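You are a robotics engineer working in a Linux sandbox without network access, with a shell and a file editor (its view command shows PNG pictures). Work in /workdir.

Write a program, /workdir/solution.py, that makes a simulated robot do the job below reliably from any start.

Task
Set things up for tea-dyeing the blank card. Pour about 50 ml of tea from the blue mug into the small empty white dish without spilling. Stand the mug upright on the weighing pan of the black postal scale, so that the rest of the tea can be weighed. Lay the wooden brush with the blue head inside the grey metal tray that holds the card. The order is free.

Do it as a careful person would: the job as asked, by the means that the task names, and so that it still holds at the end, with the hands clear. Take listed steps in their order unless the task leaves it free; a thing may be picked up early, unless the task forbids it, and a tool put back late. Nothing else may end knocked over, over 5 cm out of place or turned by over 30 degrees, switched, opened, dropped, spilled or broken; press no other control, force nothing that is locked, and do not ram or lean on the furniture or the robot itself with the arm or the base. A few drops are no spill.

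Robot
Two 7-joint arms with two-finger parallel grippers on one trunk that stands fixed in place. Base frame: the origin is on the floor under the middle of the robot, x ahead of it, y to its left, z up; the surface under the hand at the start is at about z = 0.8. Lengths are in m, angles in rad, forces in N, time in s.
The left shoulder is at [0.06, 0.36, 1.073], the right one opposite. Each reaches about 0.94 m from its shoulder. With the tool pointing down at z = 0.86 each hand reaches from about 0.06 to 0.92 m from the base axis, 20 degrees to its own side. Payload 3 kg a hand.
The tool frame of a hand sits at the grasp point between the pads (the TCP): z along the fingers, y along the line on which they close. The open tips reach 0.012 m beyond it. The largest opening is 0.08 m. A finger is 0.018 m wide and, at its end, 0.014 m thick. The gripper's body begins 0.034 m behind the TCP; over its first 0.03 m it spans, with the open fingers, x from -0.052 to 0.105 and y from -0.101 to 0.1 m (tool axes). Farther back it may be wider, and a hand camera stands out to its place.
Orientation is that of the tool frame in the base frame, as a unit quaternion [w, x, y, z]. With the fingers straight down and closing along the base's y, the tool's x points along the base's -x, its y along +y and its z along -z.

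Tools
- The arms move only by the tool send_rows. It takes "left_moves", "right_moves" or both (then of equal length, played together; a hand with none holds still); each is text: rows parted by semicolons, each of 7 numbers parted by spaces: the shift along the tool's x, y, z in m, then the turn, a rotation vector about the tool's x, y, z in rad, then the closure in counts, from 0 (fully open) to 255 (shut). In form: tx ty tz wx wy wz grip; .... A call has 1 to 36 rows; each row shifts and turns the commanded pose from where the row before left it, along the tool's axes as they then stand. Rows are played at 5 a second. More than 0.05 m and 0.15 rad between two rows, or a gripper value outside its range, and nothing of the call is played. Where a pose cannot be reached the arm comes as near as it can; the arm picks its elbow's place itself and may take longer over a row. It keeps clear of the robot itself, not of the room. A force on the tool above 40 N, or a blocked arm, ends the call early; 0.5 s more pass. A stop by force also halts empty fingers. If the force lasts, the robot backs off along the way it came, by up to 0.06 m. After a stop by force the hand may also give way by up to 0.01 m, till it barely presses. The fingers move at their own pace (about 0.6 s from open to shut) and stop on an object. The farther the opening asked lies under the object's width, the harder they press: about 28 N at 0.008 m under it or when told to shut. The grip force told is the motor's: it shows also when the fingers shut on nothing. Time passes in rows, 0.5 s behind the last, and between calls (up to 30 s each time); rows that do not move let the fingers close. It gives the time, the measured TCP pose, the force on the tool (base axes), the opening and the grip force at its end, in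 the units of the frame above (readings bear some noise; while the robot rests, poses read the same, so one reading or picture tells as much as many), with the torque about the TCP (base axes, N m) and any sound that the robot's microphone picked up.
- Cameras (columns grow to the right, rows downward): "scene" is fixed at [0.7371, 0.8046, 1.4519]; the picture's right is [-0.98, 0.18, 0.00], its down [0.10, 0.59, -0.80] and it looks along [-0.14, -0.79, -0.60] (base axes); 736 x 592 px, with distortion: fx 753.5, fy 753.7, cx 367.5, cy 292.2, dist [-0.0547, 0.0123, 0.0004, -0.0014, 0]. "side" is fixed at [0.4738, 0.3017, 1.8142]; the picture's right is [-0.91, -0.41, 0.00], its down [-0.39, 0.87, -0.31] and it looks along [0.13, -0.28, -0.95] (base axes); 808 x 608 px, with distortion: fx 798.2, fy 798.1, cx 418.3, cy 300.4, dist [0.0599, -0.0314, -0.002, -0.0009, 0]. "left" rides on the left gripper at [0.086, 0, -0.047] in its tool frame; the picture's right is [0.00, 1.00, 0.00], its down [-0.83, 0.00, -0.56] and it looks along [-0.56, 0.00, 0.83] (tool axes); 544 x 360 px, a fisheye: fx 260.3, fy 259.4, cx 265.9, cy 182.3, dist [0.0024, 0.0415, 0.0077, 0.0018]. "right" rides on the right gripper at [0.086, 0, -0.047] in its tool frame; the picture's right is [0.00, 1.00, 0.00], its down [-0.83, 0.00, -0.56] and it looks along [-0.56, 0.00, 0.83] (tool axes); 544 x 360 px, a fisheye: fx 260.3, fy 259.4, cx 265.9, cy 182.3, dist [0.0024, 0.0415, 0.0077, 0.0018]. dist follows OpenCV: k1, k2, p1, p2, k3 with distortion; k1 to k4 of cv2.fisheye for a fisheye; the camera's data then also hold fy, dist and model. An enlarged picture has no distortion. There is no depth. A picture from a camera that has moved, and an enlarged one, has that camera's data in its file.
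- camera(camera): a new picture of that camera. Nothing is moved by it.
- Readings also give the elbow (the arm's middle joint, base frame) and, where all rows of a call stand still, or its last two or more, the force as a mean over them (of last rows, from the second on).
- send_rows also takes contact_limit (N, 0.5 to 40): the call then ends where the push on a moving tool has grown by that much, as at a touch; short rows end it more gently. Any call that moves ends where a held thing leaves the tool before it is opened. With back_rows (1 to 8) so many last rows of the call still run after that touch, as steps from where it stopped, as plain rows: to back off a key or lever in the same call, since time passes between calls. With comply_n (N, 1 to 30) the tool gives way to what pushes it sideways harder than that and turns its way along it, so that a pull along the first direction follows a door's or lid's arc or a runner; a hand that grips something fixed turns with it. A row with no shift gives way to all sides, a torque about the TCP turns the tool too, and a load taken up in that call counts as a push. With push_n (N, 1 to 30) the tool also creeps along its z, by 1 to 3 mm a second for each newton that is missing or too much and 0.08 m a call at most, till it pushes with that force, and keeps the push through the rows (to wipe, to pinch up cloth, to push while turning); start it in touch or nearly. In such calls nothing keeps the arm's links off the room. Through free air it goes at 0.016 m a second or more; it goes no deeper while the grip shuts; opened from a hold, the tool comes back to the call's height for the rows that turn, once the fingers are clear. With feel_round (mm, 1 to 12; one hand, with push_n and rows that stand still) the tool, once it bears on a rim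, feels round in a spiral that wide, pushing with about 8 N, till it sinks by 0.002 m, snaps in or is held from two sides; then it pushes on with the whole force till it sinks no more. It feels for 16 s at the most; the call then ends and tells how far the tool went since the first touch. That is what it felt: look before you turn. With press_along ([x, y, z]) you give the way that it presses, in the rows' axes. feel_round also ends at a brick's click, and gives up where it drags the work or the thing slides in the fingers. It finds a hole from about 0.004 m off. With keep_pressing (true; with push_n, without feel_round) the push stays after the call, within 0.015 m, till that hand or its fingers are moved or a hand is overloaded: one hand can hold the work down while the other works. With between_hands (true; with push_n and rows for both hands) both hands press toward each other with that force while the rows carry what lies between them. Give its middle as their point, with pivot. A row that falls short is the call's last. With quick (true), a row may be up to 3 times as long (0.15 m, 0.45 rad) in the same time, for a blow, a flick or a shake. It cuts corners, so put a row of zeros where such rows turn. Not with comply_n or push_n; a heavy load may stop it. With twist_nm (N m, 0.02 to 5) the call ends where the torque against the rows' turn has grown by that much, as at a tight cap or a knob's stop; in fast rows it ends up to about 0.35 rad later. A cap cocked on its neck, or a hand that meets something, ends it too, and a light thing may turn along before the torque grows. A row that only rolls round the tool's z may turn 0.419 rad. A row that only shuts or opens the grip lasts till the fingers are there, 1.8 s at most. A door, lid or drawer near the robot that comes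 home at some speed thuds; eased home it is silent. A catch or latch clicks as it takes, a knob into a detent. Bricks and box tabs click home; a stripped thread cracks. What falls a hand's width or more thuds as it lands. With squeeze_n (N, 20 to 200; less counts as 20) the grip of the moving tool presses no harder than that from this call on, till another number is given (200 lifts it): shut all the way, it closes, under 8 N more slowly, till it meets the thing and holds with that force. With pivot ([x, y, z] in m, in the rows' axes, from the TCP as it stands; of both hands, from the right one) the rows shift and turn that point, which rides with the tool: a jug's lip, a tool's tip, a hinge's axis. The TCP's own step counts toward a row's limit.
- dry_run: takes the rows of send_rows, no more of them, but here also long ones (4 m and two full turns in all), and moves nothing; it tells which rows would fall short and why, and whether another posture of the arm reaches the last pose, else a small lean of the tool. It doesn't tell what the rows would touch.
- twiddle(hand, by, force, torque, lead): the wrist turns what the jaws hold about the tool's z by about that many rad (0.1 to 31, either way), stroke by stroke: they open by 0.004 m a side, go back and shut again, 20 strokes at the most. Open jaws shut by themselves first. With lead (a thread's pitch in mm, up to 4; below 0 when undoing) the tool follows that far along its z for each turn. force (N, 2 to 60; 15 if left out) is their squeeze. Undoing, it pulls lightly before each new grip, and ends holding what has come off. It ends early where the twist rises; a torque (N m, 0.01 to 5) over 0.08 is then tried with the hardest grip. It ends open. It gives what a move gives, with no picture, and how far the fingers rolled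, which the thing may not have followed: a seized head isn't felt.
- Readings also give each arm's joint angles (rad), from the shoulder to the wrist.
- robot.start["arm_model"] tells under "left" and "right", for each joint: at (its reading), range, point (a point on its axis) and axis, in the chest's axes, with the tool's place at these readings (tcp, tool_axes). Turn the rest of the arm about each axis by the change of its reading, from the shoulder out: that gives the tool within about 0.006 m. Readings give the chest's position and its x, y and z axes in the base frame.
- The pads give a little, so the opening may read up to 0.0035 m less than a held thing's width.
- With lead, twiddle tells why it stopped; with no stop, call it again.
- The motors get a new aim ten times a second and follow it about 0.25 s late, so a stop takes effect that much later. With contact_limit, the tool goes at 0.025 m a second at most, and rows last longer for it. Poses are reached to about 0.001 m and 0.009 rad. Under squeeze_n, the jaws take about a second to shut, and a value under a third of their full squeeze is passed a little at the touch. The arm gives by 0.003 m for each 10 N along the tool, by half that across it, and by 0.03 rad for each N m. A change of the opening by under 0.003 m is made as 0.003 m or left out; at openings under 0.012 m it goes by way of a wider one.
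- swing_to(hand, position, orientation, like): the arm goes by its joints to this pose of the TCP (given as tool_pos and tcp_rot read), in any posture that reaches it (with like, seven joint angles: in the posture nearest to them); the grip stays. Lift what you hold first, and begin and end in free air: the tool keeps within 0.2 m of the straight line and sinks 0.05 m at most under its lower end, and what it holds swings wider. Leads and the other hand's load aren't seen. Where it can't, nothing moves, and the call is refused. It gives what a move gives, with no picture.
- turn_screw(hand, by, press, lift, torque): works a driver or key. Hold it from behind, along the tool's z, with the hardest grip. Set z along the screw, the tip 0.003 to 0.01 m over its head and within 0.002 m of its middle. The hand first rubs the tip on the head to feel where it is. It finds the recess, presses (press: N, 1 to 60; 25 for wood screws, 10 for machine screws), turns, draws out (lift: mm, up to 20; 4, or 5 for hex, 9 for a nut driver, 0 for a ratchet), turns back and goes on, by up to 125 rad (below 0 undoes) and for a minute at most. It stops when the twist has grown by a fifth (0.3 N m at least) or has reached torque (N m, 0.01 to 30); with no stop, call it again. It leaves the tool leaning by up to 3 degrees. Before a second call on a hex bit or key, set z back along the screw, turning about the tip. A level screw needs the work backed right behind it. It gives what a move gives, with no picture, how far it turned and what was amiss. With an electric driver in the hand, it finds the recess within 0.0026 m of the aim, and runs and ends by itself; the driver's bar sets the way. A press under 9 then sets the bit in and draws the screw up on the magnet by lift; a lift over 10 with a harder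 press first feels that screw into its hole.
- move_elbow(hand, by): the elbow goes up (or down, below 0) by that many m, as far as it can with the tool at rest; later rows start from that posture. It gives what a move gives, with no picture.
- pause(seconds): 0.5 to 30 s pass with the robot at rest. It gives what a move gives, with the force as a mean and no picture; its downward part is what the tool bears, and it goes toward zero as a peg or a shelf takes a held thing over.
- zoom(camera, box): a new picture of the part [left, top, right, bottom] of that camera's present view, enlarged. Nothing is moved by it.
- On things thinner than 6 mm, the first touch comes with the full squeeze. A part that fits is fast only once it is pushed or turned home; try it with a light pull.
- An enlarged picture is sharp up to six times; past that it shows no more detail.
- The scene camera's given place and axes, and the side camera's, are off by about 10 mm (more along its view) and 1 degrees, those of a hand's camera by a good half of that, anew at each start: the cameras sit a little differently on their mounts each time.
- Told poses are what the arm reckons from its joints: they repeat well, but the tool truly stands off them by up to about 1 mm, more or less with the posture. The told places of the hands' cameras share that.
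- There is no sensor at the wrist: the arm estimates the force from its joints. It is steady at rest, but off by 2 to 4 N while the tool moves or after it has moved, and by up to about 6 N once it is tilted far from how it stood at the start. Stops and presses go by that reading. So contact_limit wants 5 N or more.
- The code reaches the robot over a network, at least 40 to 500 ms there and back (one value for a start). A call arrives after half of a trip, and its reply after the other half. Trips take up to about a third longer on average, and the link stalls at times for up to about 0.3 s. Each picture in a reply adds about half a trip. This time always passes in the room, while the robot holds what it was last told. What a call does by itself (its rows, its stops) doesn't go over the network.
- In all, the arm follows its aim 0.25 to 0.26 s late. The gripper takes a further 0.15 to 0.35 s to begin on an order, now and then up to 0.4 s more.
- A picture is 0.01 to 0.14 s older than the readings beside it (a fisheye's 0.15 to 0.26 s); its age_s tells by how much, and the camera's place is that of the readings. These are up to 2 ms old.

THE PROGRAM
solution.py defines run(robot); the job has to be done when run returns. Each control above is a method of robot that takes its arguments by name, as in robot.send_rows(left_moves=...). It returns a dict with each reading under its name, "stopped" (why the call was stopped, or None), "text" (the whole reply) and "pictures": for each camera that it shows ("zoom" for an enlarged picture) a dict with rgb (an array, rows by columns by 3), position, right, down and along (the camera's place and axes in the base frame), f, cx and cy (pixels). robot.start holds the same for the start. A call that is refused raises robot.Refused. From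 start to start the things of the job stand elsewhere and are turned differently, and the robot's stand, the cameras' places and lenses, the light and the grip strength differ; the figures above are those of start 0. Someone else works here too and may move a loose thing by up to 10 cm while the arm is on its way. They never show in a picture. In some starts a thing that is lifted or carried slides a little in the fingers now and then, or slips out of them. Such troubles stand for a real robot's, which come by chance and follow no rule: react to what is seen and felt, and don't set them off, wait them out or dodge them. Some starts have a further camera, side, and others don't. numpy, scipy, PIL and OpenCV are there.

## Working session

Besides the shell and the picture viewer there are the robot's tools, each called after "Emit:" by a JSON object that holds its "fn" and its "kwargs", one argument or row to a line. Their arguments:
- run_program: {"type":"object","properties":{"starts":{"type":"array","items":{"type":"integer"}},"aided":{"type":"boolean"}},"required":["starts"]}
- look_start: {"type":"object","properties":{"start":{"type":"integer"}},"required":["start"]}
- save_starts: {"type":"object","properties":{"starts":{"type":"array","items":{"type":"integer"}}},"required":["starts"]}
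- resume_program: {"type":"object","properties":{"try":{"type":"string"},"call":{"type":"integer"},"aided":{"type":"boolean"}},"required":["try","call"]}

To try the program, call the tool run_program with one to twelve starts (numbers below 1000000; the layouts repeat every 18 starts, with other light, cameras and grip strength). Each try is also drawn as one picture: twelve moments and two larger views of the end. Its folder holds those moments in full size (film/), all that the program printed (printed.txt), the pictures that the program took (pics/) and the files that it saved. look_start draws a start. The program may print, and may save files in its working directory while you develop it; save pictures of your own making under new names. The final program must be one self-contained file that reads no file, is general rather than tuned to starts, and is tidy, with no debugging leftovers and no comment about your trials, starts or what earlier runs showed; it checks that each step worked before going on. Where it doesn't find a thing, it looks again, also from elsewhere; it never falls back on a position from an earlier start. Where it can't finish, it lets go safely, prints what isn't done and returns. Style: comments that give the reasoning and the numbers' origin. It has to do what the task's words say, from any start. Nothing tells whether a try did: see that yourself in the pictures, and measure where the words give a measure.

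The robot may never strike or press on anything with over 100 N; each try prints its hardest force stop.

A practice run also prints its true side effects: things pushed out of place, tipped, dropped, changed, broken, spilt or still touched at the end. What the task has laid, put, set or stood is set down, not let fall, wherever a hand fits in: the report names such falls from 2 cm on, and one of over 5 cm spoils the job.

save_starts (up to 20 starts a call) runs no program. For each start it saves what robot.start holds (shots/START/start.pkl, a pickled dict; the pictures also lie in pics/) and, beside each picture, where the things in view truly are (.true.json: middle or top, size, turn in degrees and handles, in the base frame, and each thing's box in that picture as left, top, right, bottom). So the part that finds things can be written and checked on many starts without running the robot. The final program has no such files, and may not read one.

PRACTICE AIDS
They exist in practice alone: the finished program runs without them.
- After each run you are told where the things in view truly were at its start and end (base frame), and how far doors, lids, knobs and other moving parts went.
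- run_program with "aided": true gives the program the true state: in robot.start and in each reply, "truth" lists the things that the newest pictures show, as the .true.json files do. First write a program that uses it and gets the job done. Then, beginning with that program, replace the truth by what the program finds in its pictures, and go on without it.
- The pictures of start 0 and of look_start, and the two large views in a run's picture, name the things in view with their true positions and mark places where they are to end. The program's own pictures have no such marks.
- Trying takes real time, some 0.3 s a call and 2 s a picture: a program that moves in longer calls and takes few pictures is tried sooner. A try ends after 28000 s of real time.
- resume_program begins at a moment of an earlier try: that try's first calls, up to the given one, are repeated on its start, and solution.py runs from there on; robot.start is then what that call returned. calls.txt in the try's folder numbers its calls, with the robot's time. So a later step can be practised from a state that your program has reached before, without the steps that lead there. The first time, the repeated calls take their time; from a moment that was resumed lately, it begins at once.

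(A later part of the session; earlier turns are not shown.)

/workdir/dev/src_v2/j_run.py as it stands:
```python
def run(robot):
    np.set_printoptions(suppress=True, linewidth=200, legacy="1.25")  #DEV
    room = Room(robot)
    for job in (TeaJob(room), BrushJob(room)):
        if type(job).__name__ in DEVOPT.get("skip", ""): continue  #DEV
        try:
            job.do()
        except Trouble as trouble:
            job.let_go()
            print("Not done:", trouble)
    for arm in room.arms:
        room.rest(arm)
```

```bash
cd /workdir/dev && cat src/a_head.py src/f_arm.py src/g_room.py
```

```text
"""Set things up for tea-dyeing: pour 50 ml of tea, weigh the mug, lay the brush in the tray."""
import functools
import itertools

import cv2
import numpy as np
from scipy import ndimage
from scipy.optimize import least_squares
from scipy.spatial.transform import Rotation

UP = np.array([0.0, 0.0, 1.0])


def turn(rotvec):
    return Rotation.from_rotvec(rotvec).as_matrix()


def heading(angle):
    """The level unit vector(s) at an angle from the base's x."""
    angle = np.asarray(angle, float)
    return np.stack([np.cos(angle), np.sin(angle), np.zeros_like(angle)], -1)


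def wrap(angle):
    return (angle + np.pi) % (2 * np.pi) - np.pi


def unit(vectors):
    return vectors / np.maximum(np.linalg.norm(vectors, axis=-1, keepdims=True), 1e-12)


def frame(position, rotation=np.eye(3)):
    """A pose as a 4 by 4 matrix; many positions or rotations give many poses."""
    pose = np.zeros(np.broadcast_shapes(np.shape(position)[:-1], np.shape(rotation)[:-2]) + (4, 4))
    pose[..., :3, :3], pose[..., :3, 3], pose[..., 3, 3] = rotation, position, 1.0
    return pose


def level_pose(position, yaw):
    return frame(position, np.stack([heading(yaw), heading(yaw + np.pi / 2), 0 * heading(yaw) + UP], -1))


def placed(pose, points):
    """Points given in a pose's frame, in the frame around it; for many poses, a cloud for each."""
    shift = pose[..., None, :3, 3] if pose.ndim > 2 else pose[:3, 3]
    return np.asarray(points) @ np.swapaxes(pose[..., :3, :3], -1, -2) + shift


def raised(pose, height):
    return frame(height * UP) @ pose


def bearing(vector):
    return np.arctan2(vector[1], vector[0])


def level_distance(first, second):
    return np.linalg.norm(np.subtract(first, second)[..., :2], axis=-1)


class Trouble(Exception):
    """A step that can't be finished."""


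# ------------------------------------------------------------------ the arms

ROW_TIME = 0.2
OPEN, SHUT = 0, 255


def grip_for(opening):
    return round(SHUT * (1 - opening / 0.08))


def tool_pose(position, yaw, pitch):
    """Fingers down and closing across `yaw`, their tips leant that way by `pitch`."""
    return frame(position, turn(yaw * UP) @ turn([0.0, -pitch, 0.0]) @ np.diag([-1.0, 1.0, -1.0]))


def tool_yaw(pose):
    return bearing(-pose[:3, 0])


def step_between(first, second):
    """The row that leads from one pose to the next."""
    step = np.linalg.inv(first) @ second
    return np.r_[step[:3, 3], Rotation.from_matrix(step[:3, :3]).as_rotvec()]


def eased(seconds):
    """How much of a move is done after each row, if it eases in and out so that tea doesn't slosh.

    `seconds` is how long it would last at its top speed throughout.
    """
    shares = np.linspace(0, 1, int(1.5 * seconds / ROW_TIME) + 2)[1:]
    return shares ** 2 * (3 - 2 * shares)


def glide(start, end, speed=0.22, spin=0.65):
    """A pose for each row of a straight move."""
    step = step_between(start, end)
    seconds = max(np.linalg.norm(step[:3]) / speed, np.linalg.norm(step[3:]) / spin)
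    return [start @ frame(share * step[:3], turn(share * step[3:])) for share in eased(seconds)]


class Arm:
    """One arm with its hand and camera."""

    def __init__(self, robot, name):
        self.robot, self.name = robot, name
        self.side = 1 if name == "left" else -1
        self.shoulder = np.add(robot.start["chest position"], robot.start["arm_model"][name]["point"][0])
        self.grip = OPEN
        self.held = None        # the pose of what the hand carries, in the tool frame
        self.shape = []         # its shape, as clouds of points in its own frame
        self.source = None      # the pose in which it was picked up
        self.mount, self.mount_fit = np.zeros(6), 0.0
        self.note(robot.start)

    def note(self, reply):
        w, x, y, z = reply[self.name + "_tcp_rot"]
        self.pose = frame(reply[self.name + "_tool_pos"], Rotation.from_quat([x, y, z, w]).as_matrix())
        self.width = reply[self.name + "_grip_width"]
        self.stopped = reply["stopped"]
        self.last = reply  #DEV

    def take(self, pose, shape):
        """Note that the hand now holds something of that shape in that pose."""
        self.held, self.shape, self.source = np.linalg.inv(self.pose) @ pose, shape, pose

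    def load_pose(self):
        return self.pose @ self.held

    def load(self):
        """What the hand carries, as clouds of points."""
        return [] if self.held is None else [placed(self.load_pose(), points) for points in self.shape]

    def bulk(self):
        """The hand and its load, as clouds of points."""
        return [placed(self.pose, part) for part in HAND_PARTS] + self.load()

    def rows(self, poses):
        steps = [step_between(*pair) for pair in zip([self.pose, *poses], poses)]
        return {self.name + "_moves": "; ".join(" ".join(f"{value:.5f}" for value in step) + f" {self.grip}"
                                                for step in steps)}

    def play(self, poses, **options):
        """Go through the poses, one a row. False if something ended the move early."""
        for first in range(0, len(poses), 36):
            self.note(self.robot.send_rows(**self.rows(poses[first:first + 36]), **options))
            if self.stopped:
                print("stopped", self.name, self.last["t"], self.stopped[:150], np.round(self.pose[:3, 3], 4), self.last[self.name + "_wrist_force"])  #DEV
                return False
        return True

    def go(self, pose, speed=0.22, spin=0.65, **options):
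        """Glide to a pose and come to rest. False if the hand didn't get there."""
        done = self.play(glide(self.pose, pose, speed, spin) + [pose], **options)
        miss = step_between(self.pose, pose)
        if done and (np.linalg.norm(miss[:3]) > 0.003 or np.linalg.norm(miss[3:]) > 0.02): print("missed", self.name, self.last["t"], np.round(pose[:3, 3], 3), np.round(miss, 4), self.last["text"][:200])  #DEV
        return done and np.linalg.norm(miss[:3]) < 0.008 and np.linalg.norm(miss[3:]) < 0.04

    def feel_down(self, distance):
        """Sink by up to that much, slowly enough for a soft stop. True if it met something."""
        # 0.0015 m a row: the stop comes 0.25 s late, which then adds about 6 N.
        poses = [raised(self.pose, -down) for down in np.arange(0.0015, distance + 0.001, 0.0015)]
        return not self.play(poses, contact_limit=6.0)

    def set_grip(self, grip):
        self.grip = grip
        self.play([self.pose])

    def spare_reach(self, pose):
        """How much further the arm could stretch in that pose."""
        # By the arm's model the wrist circles the tool's z 0.207 m behind the TCP at a radius of
        # 0.088 m, and upper arm and forearm together are 0.719 m long.
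        x, y, z = np.einsum("...i,...ij->j...", self.shoulder - pose[..., :3, 3], pose[..., :3, :3])
        return 0.719 - np.hypot(np.hypot(x, y) - 0.088, z + 0.207)

    def can_play(self, poses):
        try:
            reply = self.robot.dry_run(**self.rows(poses))
        except self.robot.Refused:
            return False
        if "every row" not in reply["text"]: print("dry", reply["text"][:160])  #DEV
        return self.name + " hand would fall short" not in reply

    def view_of(self, picture):
        """A picture of this hand's camera; with open fingers it also tells how the camera sits."""
        if self.width > 0.079 and self.mount_fit < 0.9:
            mount, fit = measure_mount(picture)
            if fit > max(self.mount_fit, 0.5):
                self.mount, self.mount_fit = mount, fit
        return View(picture, self.load(), self.mount, self.width)

    def look(self):
        return self.view_of(self.robot.camera(camera=self.name)["pictures"][self.name])

    def zoom(self, view, place, radius):
        return view.zoom(self.robot, self.name, place, radius) or view


def box_points(low, high, step=0.02):
    """Points on the faces of a box."""
    lines = [np.linspace(a, b, int(abs(b - a) / step) + 2) for a, b in zip(low, high)]
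    points = np.stack(np.meshgrid(*lines), -1).reshape(-1, 3)
    return points[(np.isclose(points, low) | np.isclose(points, high)).any(1)]


# The hand behind the fingers, in the tool frame: body, its thicker middle, camera, plug, wrist.
HAND_PARTS = [box_points((-0.023, -0.102, -0.112), (0.023, 0.102, -0.034)),
              box_points((-0.031, -0.05, -0.112), (0.031, 0.05, -0.034)),
              box_points((0.06, -0.02, -0.09), (0.112, 0.02, -0.047)),
              box_points((-0.054, -0.03, -0.09), (-0.031, 0.03, -0.046)),
              box_points((-0.056, -0.06, -0.29), (0.056, 0.09, -0.113), 0.03)]
HAND = np.vstack(HAND_PARTS)


def finger_points(opening):
    return np.vstack([box_points((-0.01, side * opening / 2, -0.034), (0.01, side * (opening / 2 + 0.015), 0.01))
                      for side in (1, -1)])


# ------------------------------------------------------------------ the counter and the ways over it

SHELF_Z, SHELF_DEPTH = 1.43, 0.24
# Where the hands look over the counter from, in turn: x, y (mirrored for the right hand), z, pitch.
LOOKOUTS = [(0.48, 0.17, 1.12, 0.1), (0.58, 0.22, 1.06, -0.15), (0.44, 0.28, 1.04, 0.3), (0.62, 0.15, 1.08, 0.05)]
REST = {"left": (0.38, 0.45, 1.12), "right": (0.38, -0.30, 1.12)}
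# Loads are carried just clear of what lies below, so that one that slips doesn't fall far,
# and in legs, so that the hold can be checked on the way.
CARRY_GAP, CARRY_LEG, CARRY_SPEED = 0.013, 0.16, 0.13
LOW = 0.05                  # a load goes over things up to this height, and round taller ones


def penalty(margin, least, ample):
    """0 for an ample margin, rising to 1 at the least one that will do; infinite below that."""
    return np.inf if margin < least else (max(ample - margin, 0.0) / (ample - least)) ** 2


class Room:
    """What is known about the counter, and the hands' moves and looks above it."""

    def __init__(self, robot):
        self.robot = robot
        self.arms = [Arm(robot, "left"), Arm(robot, "right")]
        self.old_views = [arm.view_of(robot.start["pictures"][arm.name]) for arm in self.arms]
        self.wall = np.inf
        self.scale = self.tray = self.dish = self.mug = self.brush = None
        self.bystanders = {}
        self.fixed_mounts = {}      # for the fixed cameras that have seen the dish: how they sit
        self.hard_to_see = set()    # things that were in their place though a loaded hand didn't see them

    def things(self, but=None):
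        known = [self.scale, self.tray, self.dish, self.mug, self.brush, *itertools.chain(*self.bystanders.values())]
        return [thing for thing in known if thing is not None and thing is not but]

    def clearance(self, points, but=None):
        """The least gap between a cloud of points (or each of many) and the wall, the shelf or a thing."""
        to_wall = self.wall - points[..., 0]
        gaps = np.minimum(to_wall, np.maximum(SHELF_Z - points[..., 2], to_wall - SHELF_DEPTH))
        for thing in self.things(but):
            gaps = np.minimum(gaps, thing.gaps(points))
        return gaps.min(-1)

    def ground(self, points, margin=0.012, but=None):
        """For each point, the z of the counter or of the highest low thing within `margin` of it."""
        tops = np.full(points.shape[:-1], COUNTER_Z)
        for thing in self.things(but):
            if thing.top < COUNTER_Z + LOW:
                tops = np.maximum(tops, thing.top * (thing.beside(points) < margin))
        return tops

    def on_counter(self, survey, near=None):
        """The cells of the counter's top; with `near`, those to which it may have been moved."""
        ahead = survey.cells[..., 0]
        cells = (ahead < self.wall + 0.004) & (ahead > self.wall - COUNTER_DEPTH)
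        return cells if near is None else cells & (level_distance(survey.cells, near.place) < near.size[0] / 2 + 0.15)

    def travel(self, arm, goal):
        """Move an empty hand: straight if that is clear, else by way of poses higher up and further back."""
        body = np.vstack([HAND, finger_points(arm.width)])
        ways = [[goal]] + [[frame(shift) @ arm.pose, frame(shift) @ goal, goal]
                           for shift in ((-0.01, 0, 0.05), (-0.04, 0, 0.10), (-0.14, 0, 0.10))]

        def room_along(way):
            poses = np.array([pose for pair in zip([arm.pose, *way], way) for pose in glide(*pair)])
            return min(self.clearance(placed(poses, body)).min(), 0.025)

        rooms = np.array([room_along(way) for way in ways])
        if rooms[0] < rooms.max() - 0.003: print("detour", np.round(rooms, 3))  #DEV
        return all(arm.go(pose) for pose in ways[np.argmax(rooms > rooms.max() - 0.003)])

    def low_way(self, arm, goal, bow, delay):
        """A way for the load to over a goal, bowed to one side, that turns only after a share `delay` of it.

        Gives its cost, and rows of: the distance gone, the load's x, y, z, its yaw.
        """
        start, shares = arm.load_pose(), np.linspace(0, 1, 25)
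        shift = (goal - start)[:3, 3] * (1, 1, 0)
        places = start[:3, 3] + np.outer(shares, shift) + np.outer(4 * bow * shares * (1 - shares), np.cross(UP, shift))
        spin = wrap(tool_yaw(goal @ np.linalg.inv(arm.held))) - wrap(tool_yaw(arm.pose))
        spin += wrap(bearing(goal[:3, 0]) - bearing(start[:3, 0]) - spin)
        yaws = bearing(start[:3, 0]) + spin * np.maximum(shares - delay, 0) / (1 - delay)
        # A turn counts as the way of a point 0.2 m out.
        gone = np.cumsum(np.r_[0.0, np.hypot(level_distance(places[1:], places[:-1]), 0.2 * np.diff(yaws))] + 1e-6)
        load = placed(level_pose(places, yaws), np.vstack(arm.shape))
        lifts = CARRY_GAP + (self.ground(load) - load[..., 2]).max(1)
        lifts = (lifts - 0.7 * np.abs(gone - gone[:, None])).max(1)
        places[:, 2] += lifts
        load[..., 2] += lifts[:, None]
        tools = level_pose(places, yaws)[2::2] @ np.linalg.inv(arm.held)
        margins = np.array([self.clearance(placed(tools, HAND)), self.clearance(load[2::2]), arm.spare_reach(tools),
                            places[2::2, 0] - 0.03 - (self.wall - COUNTER_DEPTH)])
        height = load[1:, :, 2].min(1) - COUNTER_Z - CARRY_GAP
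        cost = gone[-1] + 40 * np.diff(gone) @ height + 30 * np.maximum(0.01 - margins, 0).sum()
        return cost, np.column_stack([gone, places, yaws])

    def carry(self, arm, goal, holds):
        """Take the load, upright, to over a pose. False if it is stopped, or holds() fails after a leg."""
        way = min((self.low_way(arm, goal, bow, delay) for delay in (0.0, 0.4) for bow in (0.0, -0.2, 0.2, -0.4, 0.4)),
                  key=lambda one: one[0])[1]
        legs = int(way[-1, 0] / CARRY_LEG) + 1
        length = way[-1, 0] / legs
        for leg in range(legs):
            gone = length * (leg + np.r_[0.0, eased(length / CARRY_SPEED), 1.0])
            rows = np.array([np.interp(gone, way[:, 0], column) for column in way.T[1:]]).T
            first, *poses = level_pose(rows[:, :3], rows[:, 3]) @ np.linalg.inv(arm.held)
            done = arm.play(glide(arm.pose, first, 0.06) + poses)
            print("leg", arm.last["t"], round(length, 3), np.round(arm.pose[:3, 3], 3), arm.width)  #DEV
            if not (holds() and done):
                return False
        return True

    def free_place(self, arm):
        """The nearest upright pose of the load with bare counter under and around it, else where it came from."""
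        start = level_pose(arm.load_pose()[:3, 3], bearing(arm.load_pose()[:3, 0]))
        steps = np.arange(-0.2, 0.201, 0.02)
        for shift in sorted(itertools.product(steps, steps, [0.0]), key=np.linalg.norm):
            pose = frame(shift) @ start
            load, tool = placed(pose, np.vstack(arm.shape)), pose @ np.linalg.inv(arm.held)
            if (self.ground(load).max() == COUNTER_Z and load[:, 0].min() > self.wall - COUNTER_DEPTH + 0.03
                    and arm.spare_reach(tool) > 0.003 and self.clearance(np.vstack([load, placed(tool, HAND)])) > 0.004):
                return pose
        return arm.source

    def carry_aside(self, arm, holds, missed=None, spots=()):
        """Take the load to over the nearest of a bare place, where it came from, and these `spots`.

        `missed` is a thing that wasn't seen in its place, and so may be anywhere within 0.1 m of it.
        """
        if missed is not None:
            missed.radius += 0.1
        here = arm.load_pose()[:3, 3]
        goal = min([self.free_place(arm), arm.source, *spots], key=lambda spot: level_distance(spot[:3, 3], here))
        if holds():
            self.carry(arm, goal, holds)
        if missed is not None:
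            missed.radius -= 0.1

    def rest(self, arm):
        pose = tool_pose(REST[arm.name], 0.0, 0.1)
        if arm.held is None and level_distance(arm.pose[:3, 3], pose[:3, 3]) > 0.02:
            self.travel(arm, pose)

    def make_way(self, arm):
        """Take the other hand out of this one's way."""
        for other in self.arms:
            if other is not arm:
                self.rest(other)

    def cheapest(self, options):
        """Of (cost, arm, poses, ...), the cheapest whose poses the arm really reaches; or None."""
        for option in sorted((one for one in options if np.isfinite(one[0])), key=lambda one: one[0])[:40:3]:
            self.make_way(option[1])
            if option[1].can_play(option[2]):
                return option
        return None

    def survey(self, *wanted):
        """Find all things anew, looking from one place after another till the wanted ones are seen."""
        missing = wanted
        for x, y, z, pitch in LOOKOUTS:
            # The hand that is further out goes first, so that the two don't meet.
            for arm in sorted(self.arms, key=lambda one: -one.pose[0, 3]):
                self.travel(arm, tool_pose((x, arm.side * y, z), 0.0, pitch))
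            views, earlier = [arm.look() for arm in self.arms], self.old_views
            # Earlier pictures fill in what the fingers hide, but mislead if something was moved since.
            for chosen in [views + earlier, views] if earlier else [views]:
                seen = self.interpret(Survey(chosen), views, "dish" in missing)
                missing = [name for name in missing if name not in seen]
                if not missing:
                    self.old_views = []
                    return
            self.old_views = views
        self.old_views = []
        raise Trouble("not found: " + ", ".join(missing))

    def interpret(self, survey, views, with_dish):
        """Note what a survey shows, and give the names of the things seen. `views` are the hands' present ones."""
        if not np.isfinite(self.wall):
            self.wall = find_wall(survey)
        counter = self.on_counter(survey)
        self.bystanders.update(find_bystanders(survey, counter))
        scale = find_scale(survey, counter)
        seen = {"scale": scale, "tray": find_tray(survey, counter, scale or self.scale),
                "mug": find_mug(survey, counter, scale or self.scale), "brush": find_brush(survey, counter)}
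        bare = counter & survey.off([scale, seen["tray"], seen["mug"], *self.bystanders.get("green", [])], 0.01)
        # Other round things can pass for the white dish on the map, but not in an enlarged picture.
        for ring in find_rings(survey, bare, DISH_RIDGE, DISH_HEIGHT) if with_dish else []:
            rim = circle_outline(ring.place, DISH_RADIUS)[0]
            arm, view = max(zip(self.arms, views), key=lambda pair: in_sight(pair[1], rim).mean()
                            - level_distance(pair[1].position, ring.place))
            seen["dish"] = confirm_dish(arm.zoom(view, ring.place, 0.065), ring)
            if seen["dish"]:
                tins = find_rings(survey, bare & survey.off([seen["dish"]], 0.02), TIN_RADIUS, TIN_HEIGHT)
                self.bystanders["tin"] = [tin for tin in tins[:1] if tin.score > 0.25]
                break
        seen = {name: thing for name, thing in seen.items() if thing is not None}
        vars(self).update(seen)
        report(self, seen)  #DEV
        return seen

    def look_at(self, arm, place, height, aside=0.0):
        """A picture from `height` over a place and before it, as steep as the arm's reach allows."""
        options = []
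        outward = bearing(place - arm.shoulder)
        body = np.vstack([HAND, finger_points(arm.width)])
        for yaw, pitch, more in itertools.product(outward + np.radians(np.arange(-45, 46, 15)),
                                                  np.arange(0.1, 0.61, 0.1), (0.0, 0.04, 0.08)):
            # The place then lies between the picture's edge and the fingertips.
            slant = max(0.6, pitch + 0.38)
            eye = place + (height + more) * (UP - np.tan(slant) * heading(yaw)) + aside * heading(yaw + np.pi / 2)
            pose = tool_pose(eye, yaw, pitch) @ frame(-CAMERA_PLACE)
            cost = (pitch + 0.3 * abs(yaw - outward / 2) + 10 * more + penalty(arm.spare_reach(pose), 0.005, 0.03)
                    + penalty(self.clearance(placed(pose, body)), 0.012, 0.035))
            options.append((cost, arm, [pose]))
        best = self.cheapest(options)
        if best is None:
            raise Trouble("there is no place to look from")
        self.travel(arm, best[2][0])
        return arm.look()

    def find_again(self, arm, name, height, aside=0.0):
        """Look at a thing from close by, since someone may have moved it.

        If it isn't seen from two places, the whole counter is surveyed. Gives the picture in which
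        it was found, else None.
        """
        thing = getattr(self, name)
        for higher, further in ((0.0, 0.0), (0.07, 0.05 * arm.side)):
            view = self.look_at(arm, thing.place, height + higher, aside + further)
            survey = Survey([view], thing)
            cells = self.on_counter(survey, thing)
            if name == "dish":
                rings = find_rings(survey, cells, DISH_RIDGE, DISH_HEIGHT)
                found = next(filter(None, (confirm_dish(arm.zoom(view, ring.place, 0.065), ring) for ring in rings)), None)
            elif name in ("mug", "tray"):
                found = (find_mug if name == "mug" else find_tray)(survey, cells, self.scale)
            else:
                found = (find_brush if name == "brush" else find_scale)(survey, cells)
            print("again", name, None if found is None else (np.round(found.place, 4), round(np.degrees(found.yaw)), round(float(found.score), 2)))  #DEV
            if found is not None:
                setattr(self, name, found)
                return view
        self.survey(name)
        return None

    def look_for_missed(self, arm, name, height):
        """Find a thing that a loaded hand didn't see in its place."""
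        before = getattr(self, name).place
        self.find_again(arm, name, height)
        if level_distance(before, getattr(self, name).place) < 0.01:
            self.hard_to_see.add(name)

    def align_fixed_cameras(self):
        """Their told places are off by up to 0.04 m at the counter; tie them to the dish, where they see it."""
        for camera in sorted({"scene", "side"} & set(self.robot.start["pictures"]) - set(self.fixed_mounts)):
            view = self.fixed_view(camera, 0.1)
            seen = view and confirm_dish(view, self.dish, 0.04)
            if seen:
                self.fixed_mounts[camera] = np.r_[(self.dish.place - seen.place) @ view.axes, np.zeros(3)]

    def fixed_view(self, camera, radius):
        """A fixed camera's enlarged picture of the dish's place, or None."""
        hiding = [cloud for arm in self.arms for cloud in arm.bulk()]
        view = View(self.robot.start["pictures"][camera], hiding, self.fixed_mounts.get(camera, np.zeros(6)))
        return view.zoom(self.robot, camera, self.dish.place, radius)

    def dish_in_place(self, arm, view):
        """Whether the dish is still where it was, by the loaded hand's view or else by a fixed camera."""
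        seen = confirm_dish(arm.zoom(view, self.dish.place, 0.065), self.dish, least=4)
        for camera in self.fixed_mounts:
            if seen is None:
                view = self.fixed_view(camera, 0.065)
                seen = view and confirm_dish(view, self.dish, least=4)
        # A part of the rim tells its place to about 0.005 m, the whole of it better.
        if seen and level_distance(seen.place, self.dish.place) > 0.006:
            self.dish = seen
        return seen is not None or "dish" in self.hard_to_see
```

```bash
cd /workdir/dev && cat src/h_mug.py src/j_run.py src/z_dev.py
```

```text
# ------------------------------------------------------------------ the tea and the mug

POUR_ML = 50.0
POUR_SHORT_ML = 12.0        # if more than this is missing, the mug is poured from again
PINCH_OPENING = 0.033       # leaves 0.014 m to either side of the mug's wall
PINCH_DEPTH = 0.016         # deeper, and the tea would run against the gripper's body
# The mug may slide in the fingers. Down to the first depth the whole pads bear on its wall, which a
# pour needs; down to the second they hold it well enough to stand it on the pan.
FIRM_DEPTH, LEAST_DEPTH = 0.007, 0.002
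# A tilt is counted in ml: how much less the mug holds, tilted so far, than is in it.
# A trickle creeps down the mug's wall, so the stream is started and cut off within a few rows.
POUR_ONSET = np.array([-30.0, -22.0, -8.0, 9.0, 22.0, 28.0])
POUR_CUTOFF = np.array([8.0, 28.0, 52.0, 72.0, 84.0, 88.0])
POUR_STEP = 3.6             # a row; 18 ml a second make a stream that lands within the dish
POUR_LAG = 17.0             # what then stands above the lip, and stays in the mug when it tips back
POUR_LEAD = 0.011           # of the lip past the dish's middle, since the stream clings and falls short


def mug_points(handle):
    """The mug's body and the pieces of its handle, as clouds of points in the mug's own frame."""
    angles = np.linspace(0, 2 * np.pi, 24, endpoint=False)
    body = np.vstack([MUG_RADIUS * heading(angles) - depth * UP for depth in np.linspace(0, MUG_HEIGHT, 5)])
    arc = heading(handle) * MUG_HANDLE[:, :1] + (MUG_HANDLE[:, 1:] - MUG_HEIGHT) * UP
    knots = arc[:, None] + 0.009 * np.vstack([np.eye(3), -np.eye(3)])
    return [body, *np.concatenate([knots[:-1], knots[1:]], 1)]


def pouring_tilts(volume, amount):
    """The tilt for each row of a pour, from just short of the first drop back to there."""
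    most = amount + POUR_LAG
    steady = np.linspace(POUR_ONSET[-1], most, round((most - POUR_ONSET[-1]) / POUR_STEP) + 1)
    return tilt_holding(volume - np.r_[POUR_ONSET[:-1], steady, most - POUR_CUTOFF])


class Pour:
    """The mug's poses in a pour toward `azimuth`: it tips over its foot from beside the dish."""

    def __init__(self, room, azimuth, tilts):
        self.room, self.azimuth, self.tilts = room, azimuth, tilts
        foot = room.dish.place + (POUR_LEAD - MUG_HEIGHT * np.sin(tilts[0]) - MUG_BODY) * heading(azimuth)
        self.ground = room.ground(foot, MUG_RADIUS + 0.015, room.dish)

    def mug(self, tilt):
        dish = self.room.dish.place
        lead = POUR_LEAD - MUG_HEIGHT * max(np.sin(self.tilts[0]) - np.sin(tilt), 0.0)
        rise = MUG_HEIGHT * np.cos(tilt)
        # As low as it goes: the wall 0.007 m over the dish's rim, the foot 0.01 m over the ground.
        over_dish = dish[2] + 0.007 + min(rise, (DISH_RADIUS + lead) / max(np.tan(tilt), 1e-6))
        lip = (*(dish + lead * heading(self.azimuth))[:2], max(over_dish, self.ground + 0.01 + rise))
        return frame(lip, turn(self.azimuth * UP) @ turn([0.0, tilt, 0.0])) @ frame([-MUG_BODY, 0.0, 0.0])

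    def tools(self, tilts, held):
        return [self.mug(tilt) @ np.linalg.inv(held) for tilt in tilts]

    def tipping(self, first, last, held):
        return self.tools(first + (last - first) * eased(abs(last - first) / 0.45), held)

    def stream(self, held, droop):
        """The tool's poses while the tea runs, for a mug that has drooped so far toward its lip.

        As the mug's middle passes under the fingers, its weight takes most of the droop back.
        """
        deepest = np.maximum.accumulate(self.tilts) - self.tilts[0]
        return self.tools(self.tilts + 0.75 * np.clip(droop, 0.0, 0.1) * deepest / deepest[-1], held)


class TeaJob:
    """Pours from the mug and stands it on the scale.

    The mug is too wide for the fingers, so they pinch its wall at the rim, and it is poured over
    the opposite side: that way its weight bears on the pads' faces and can't twist it between them.
    """

    def __init__(self, room):
        self.room = room
        self.volume = None      # ml in the mug, as last seen
        self.poured = 0.0       # ml that have gone into the dish
        self.tipped = False     # whether the mug has been poured from since it was last looked into
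        self.arm = None
        self.handle = 0.0       # the handle's direction in the held mug's frame, whose x points to the lip
        self.pinched = None     # the mug's pose in the tool frame before it was lifted
        self.view = None        # the last picture of the held mug

    def missing(self):
        """The ml that are still to be poured."""
        return POUR_ML - self.poured if self.poured < POUR_ML - POUR_SHORT_ML else 0.0

    def pan(self):
        return self.room.scale.place + SCALE_PAN * heading(self.room.scale.yaw)

    def standing_options(self, arm, held):
        """Ways to stand the mug on the pan, as (cost, arm, tool pose)."""
        options, tool = [], np.linalg.inv(held)
        outward = bearing(self.pan() - arm.shoulder)
        for yaw in outward + np.radians(np.arange(-60, 61, 15)):
            for nearer in (0.0, 0.02):
                rim = self.pan() - nearer * heading(outward) + MUG_HEIGHT * UP
                pose = level_pose(rim, yaw + arm.side * np.pi / 2) @ tool
                cost = 0.3 * abs(yaw - outward) + 30 * nearer + penalty(arm.spare_reach(raised(pose, 0.06)), 0.005, 0.03)
                options.append((cost, arm, [pose]))
        return options

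    def pouring_options(self, arm, held, volume):
        """Ways to pour, as (cost, arm, tool poses, Pour). Across the arm the wrist turns most freely."""
        room, options = self.room, []
        tilts = pouring_tilts(volume, self.missing())
        outward = bearing(room.dish.place - arm.shoulder)
        for swing in np.radians([0, -15, 15, -30, 30, -50, 50]):
            pour = Pour(room, outward + swing + arm.side * np.pi / 2, tilts)
            poses = pour.tools([0.0, tilts[0], tilts.max()], held)
            cost = abs(swing) + penalty(min(map(arm.spare_reach, poses)), 0.01, 0.04)
            cost += penalty(min(room.clearance(placed(pose, HAND), room.mug) for pose in poses), 0.003, 0.015)
            options.append((cost, arm, poses, pour))
        return options

    def plan_pinch(self):
        """The arm and tool pose from which the mug can be picked up, poured and stood on the pan."""
        room, mug, options = self.room, self.room.mug, []
        volume = self.volume or held_volume(0.0) / 2
        freeboard = MUG_DEPTH * (1 - volume / held_volume(0.0))
        hand = np.vstack([HAND, finger_points(PINCH_OPENING)])
        for arm, pitch in itertools.product(room.arms, np.arange(0.1, 0.56, 0.05)):
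            # The gripper's body stays off the rim, and the fingertips out of the tea.
            depth = min(PINCH_DEPTH, (0.034 - MUG_RADIUS * np.sin(pitch)) / np.cos(pitch) - 0.004,
                        max(freeboard - 0.017, 0.010))
            pinch = tool_pose([-MUG_GLAZE, 0.0, -depth], -arm.side * np.pi / 2, pitch)
            held = np.linalg.inv(pinch)
            uses = [self.pouring_options(arm, held, volume)] if self.missing() else []
            uses = [min(ways, key=lambda one: one[0]) for ways in uses + [self.standing_options(arm, held)]]
            for yaw in np.radians(np.arange(-80, 81, 5)):
                lip = yaw + arm.side * np.pi / 2
                grasp = level_pose(mug.place, lip) @ pinch
                # The handle must be off both the stream and the fingers.
                handle = abs(np.degrees(wrap(mug.yaw - lip)))
                cost = (sum(use[0] for use in uses) + level_distance(arm.pose[:3, 3], mug.place)
                        + pitch + 0.2 * abs(yaw) + 50 * (PINCH_DEPTH - depth)
                        + penalty(handle, 48, 70) + penalty(180 - handle, 34, 55)
                        + penalty(arm.spare_reach(raised(grasp, 0.06)), 0.003, 0.025))
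                if np.isfinite(cost):
                    cost += penalty(room.clearance(placed(grasp, hand), mug), 0.004, 0.025)
                    options.append((cost, arm, [grasp, raised(grasp, 0.06), *(pose for use in uses for pose in use[2])], held))
        best = room.cheapest(options)
        if best is None:
            raise Trouble("neither hand can take hold of the mug")
        print("pinch", best[1].name, round(best[0], 2), np.round(best[2][0][:3, 3], 3), np.round(best[2][0][:3, 2], 2))  #DEV
        return best[1], best[2][0], best[3]

    def measure(self):
        """Look into the standing mug for its exact place and the ml it holds. False if that fails."""
        room = self.room
        arm = self.arm = self.arm or self.plan_pinch()[0]
        for aside in (0.0, 0.05, -0.05):
            view = room.find_again(arm, "mug", 0.135, aside)
            if view is None:
                self.arm = None
                return False
            close = arm.zoom(view, room.mug.place - 0.01 * UP, 0.06)
            rim = fit_rim(close, room.mug)
            depth = None if rim is None else tea_depth(close, rim)
            if depth is not None:
                break
        else:
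            return False
        room.mug.place[:2] = rim[:2]
        volume = held_volume(0.0) * (1 - depth / MUG_DEPTH)
        if self.tipped:
            self.poured += self.volume - volume
        elif self.volume is not None and volume < self.volume - POUR_SHORT_ML:
            print(f"About {self.volume - volume:.0f} ml of tea were spilt.")
        self.volume, self.tipped = volume, False
        print("volume", round(self.volume, 1), "poured", round(self.poured, 1))  #DEV
        return True

    def pinch(self):
        """Take hold of the standing mug. False, with the hand clear again, if it isn't where it was."""
        room, mug = self.room, self.room.mug
        arm, grasp, held = self.plan_pinch()
        standing = grasp @ held
        self.arm, self.handle = arm, wrap(mug.yaw - bearing(standing[:3, 0]))

        def in_place():
            seen, found = fit_mug(arm.look(), standing, self.handle, arm.pose[:3, 3], STANDING_SPREAD)
            return found > 0.5 and level_distance(seen[:3, 3], standing[:3, 3]) < 0.006

        arm.grip = grip_for(PINCH_OPENING)
        if room.travel(arm, raised(grasp, 0.045)) and in_place() and arm.go(grasp, contact_limit=8.0) and in_place():
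            arm.set_grip(SHUT)
            print("pinched", arm.width)  #DEV
            # The wall is 0.004 m thick, and the flat pads bridge its curve.
            if 0.002 < arm.width < 0.010:
                arm.take(standing, mug_points(self.handle))
                room.mug, self.pinched = None, arm.held
                return True
        self.withdraw(raised(grasp, 0.065))
        return False

    def withdraw(self, pose):
        self.arm.set_grip(grip_for(PINCH_OPENING))
        self.arm.go(pose, speed=0.1)
        self.arm.set_grip(OPEN)

    def in_fingers(self):
        return self.arm.width > 0.002

    def hangs_well(self, depth):
        """Look how the mug hangs now; whether the TCP is still that deep under its rim."""
        arm = self.arm
        if not self.in_fingers():
            return False
        self.view, tcp = arm.look(), arm.pose[:3, 3]
        guess = slid_mug(self.view, arm.load_pose(), self.handle, tcp)
        seen, found = fit_mug(self.view, guess, self.handle, tcp, HELD_SPREAD)
        if found < 0.5:
            return False
        arm.held = np.linalg.inv(arm.pose) @ seen
        self.view.hiding = arm.load()
        print('  held', arm.last["t"], np.round(np.linalg.inv(arm.held)[:3, 3] * 1000, 1), np.round(np.degrees(seen[2, :2]), 1), arm.width)  #DEV
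        return -np.linalg.inv(arm.held)[2, 3] > depth

    def pour(self):
        """Pour what is missing. False, with nothing poured, if the mug has to be put down first."""
        room, arm = self.room, self.arm
        best = room.cheapest(self.pouring_options(arm, arm.held, self.volume))
        if best is None or not room.carry(arm, best[3].mug(0.0), lambda: self.hangs_well(FIRM_DEPTH)):
            return False
        pour, seen = best[3], room.dish_in_place(arm, self.view)
        poses = pour.tipping(0.0, pour.tilts[0], arm.held)
        firm = arm.play(glide(arm.pose, poses[0], 0.06) + poses + poses[-1:]) and self.hangs_well(FIRM_DEPTH - 0.003)
        # Tipped, the mug hides another part of the dish.
        if firm and (seen or room.dish_in_place(arm, self.view)):
            poses = pour.stream(arm.held, step_between(self.pinched, arm.held)[4])
            print("pour", arm.last["t"], np.round(np.degrees([pour.tilts[0], pour.tilts.max(), step_between(self.pinched, arm.held)[4]]), 1))  #DEV
            arm.play(glide(arm.pose, poses[0], 0.06, 0.3) + poses[1:])
            self.tipped = True
        if self.in_fingers():
            arm.play(pour.tipping(np.arccos(arm.load_pose()[2, 2]), 0.0, arm.held))
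        if firm and not self.tipped:
            self.put_aside(room.dish)
            room.look_for_missed(arm, "dish", 0.2)
        return self.tipped

    def take_to_scale(self):
        """Carry the mug to over the pan. False if it has to be put down elsewhere first."""
        room, arm = self.room, self.arm
        best = self.hangs_well(LEAST_DEPTH) and room.cheapest(self.standing_options(arm, arm.held))
        if not (best and room.carry(arm, best[2][0] @ arm.held, lambda: self.hangs_well(LEAST_DEPTH))):
            return False
        if still_there(self.view, room.scale) or "scale" in room.hard_to_see:
            return True
        self.put_aside(room.scale)
        room.look_for_missed(arm, "scale", 0.25)
        return False

    def put_aside(self, missed=None):
        """Stand the mug on the nearest bare place, or on the pan if that is nearer."""
        room, arm = self.room, self.arm
        cost, _, (tool,) = min(self.standing_options(arm, arm.held), key=lambda one: one[0])
        on_pan = [tool @ arm.held] if np.isfinite(cost) and missed is not room.scale else []
        room.carry_aside(arm, self.in_fingers, missed, on_pan)
        self.set_down()

    def set_down(self):
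        """Lower the mug till its weight is borne, and let go."""
        room, arm = self.room, self.arm
        if self.in_fingers():
            arm.feel_down(0.05)
        mug, arm.held = arm.load_pose(), None
        print("set", np.round(mug[:3, 3], 4), arm.last[arm.name + "_wrist_force"], arm.width)  #DEV
        self.withdraw(raised(arm.pose, 0.06))
        top = room.ground(mug[:3, 3], 0.0) + MUG_HEIGHT
        room.mug = Thing((*mug[:2, 3], top), bearing(mug[:3, 0]) + self.handle, radius=MUG_RADIUS)

    def let_go(self):
        if self.arm is not None and self.arm.held is not None:
            self.put_aside()

    def undone(self):
        """What is left to do, by what was last seen."""
        room = self.room
        left = [f"{self.missing():.0f} ml of tea are not poured"] if self.missing() else []
        # The pan is 0.14 m wide, so that near its middle the mug's foot is within its edge.
        if not (room.mug and room.scale and level_distance(room.mug.place, self.pan()) < 0.033):
            left.append("the mug is not on the scale")
        return left

    def do(self):
        room = self.room
        if room.dish is None or room.mug is None or room.scale is None:
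            room.survey("mug", "dish", "scale")
            room.align_fixed_cameras()
        for _ in range(12):
            if not self.measure():
                continue
            if not self.undone():
                room.find_again(self.arm, "scale", 0.25)
                if not self.undone():
                    dev_display(self)  #DEV
                    return
            if self.missing():
                room.align_fixed_cameras()
            if not self.pinch():
                continue
            self.arm.go(raised(self.arm.pose, CARRY_GAP), speed=0.04)
            if (not self.missing() or (self.hangs_well(FIRM_DEPTH) and self.pour())) and self.take_to_scale():
                self.set_down()
            self.let_go()


def run(robot):
    def attempt(step, *arguments):
        try:
            step(*arguments)
        except (Trouble, robot.Refused) as trouble:
            print("Trouble:", trouble)

    np.set_printoptions(suppress=True, linewidth=200, legacy="1.25")  #DEV
    room = Room(robot)
    jobs = left = [TeaJob(room), BrushJob(room)]
    jobs = left = [job for job in jobs if type(job).__name__ not in DEVOPT.get("skip", "")]  #DEV
    for _ in range(3):
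        for job in left:
            attempt(job.do)
            attempt(job.let_go)
        # Someone else works here too, so all is looked over at the end, and put right if need be.
        attempt(room.survey, "mug", "scale", "brush", "tray")
        left = [job for job in jobs if job.undone()]
        if not left:
            break
    for arm in room.arms:
        attempt(room.rest, arm)
    for job in left:
        print("Not done:", "; ".join(job.undone()))
DEVOPT = {}
TRUTH = {}
def report(room, seen):
    def f(t): return None if t is None else '(%.3f %.3f %.0f)' % (*t.place[:2], np.degrees(t.yaw))
    print('wall %.3f' % room.wall, *[n + ' ' + str(f(seen.get(n))) for n in ('scale', 'tray', 'dish', 'mug', 'brush')], [k + f(b) for k, l in room.bystanders.items() for b in l[:1]])
def dev_display(job):
    if not DEVOPT.get('display'): return
    arm, room = job.arm, job.room
    d = room.scale.place + SCALE_DISPLAY * heading(room.scale.yaw)
    view = room.look_at(arm, (d + room.dish.place) / 2 + [0.05, 0, 0], 0.25)
    ims = []
    for c, hx, hy, r in ((d, 0.018, 0.04, 0.05), (room.dish.place - 0.025 * UP, 0.11, 0.11, 0.15)):
        z = arm.zoom(view, c, r)
        P = c + np.stack(np.meshgrid(np.linspace(hx, -hx, int(200 * hx / hy)), np.linspace(hy, -hy, 200), [0.0], indexing='ij'), -1)[:, :, 0]
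        im = sample(z.rgb, z.pixels(P))
        ims.append(np.clip(im / np.percentile(im, 90) * 220, 0, 255).astype(np.uint8))
    for az, col in zip(DEVOPT.get('marks', ()), ((255, 0, 0), (0, 160, 0))):
        u = -heading(az)[1::-1]
        cv2.line(ims[1], tuple((100 - 92 * u).astype(int).tolist()), tuple((100 - 100 * u).astype(int).tolist()), col, 2)
    job.shown = getattr(job, 'shown', 0) + 1
    cv2.imwrite('display%d.png' % job.shown, np.vstack(ims)[..., ::-1])
import pickle as _pk
_count = [0]
def _record(f):
    def g(view, *args, **kw):
        if DEVOPT.get('record'):
            _count[0] += 1
            v = {k: x for k, x in view.__dict__.items() if k not in ('rgb', 'balanced', 'colours')}
            a = [('Thing', dict(x.__dict__)) if isinstance(x, Thing) else x for x in args]
            _pk.dump((v, a), open('rec%02d_%s.pkl' % (_count[0], f.__name__), 'wb'))
        return f(view, *args, **kw)
    return g
fit_mug, fit_rim, confirm_dish, tea_depth, still_there, shows_brush = map(_record, (fit_mug, fit_rim, confirm_dish, tea_depth, still_there, shows_brush))
import builtins as _b
def print(*a, **k):
    with open('log.txt', 'a') as f: _b.print(*a, file=f)
    if a and str(a[0]).startswith(('Not done', 'Trouble', 'About')): _b.print(*a)
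```

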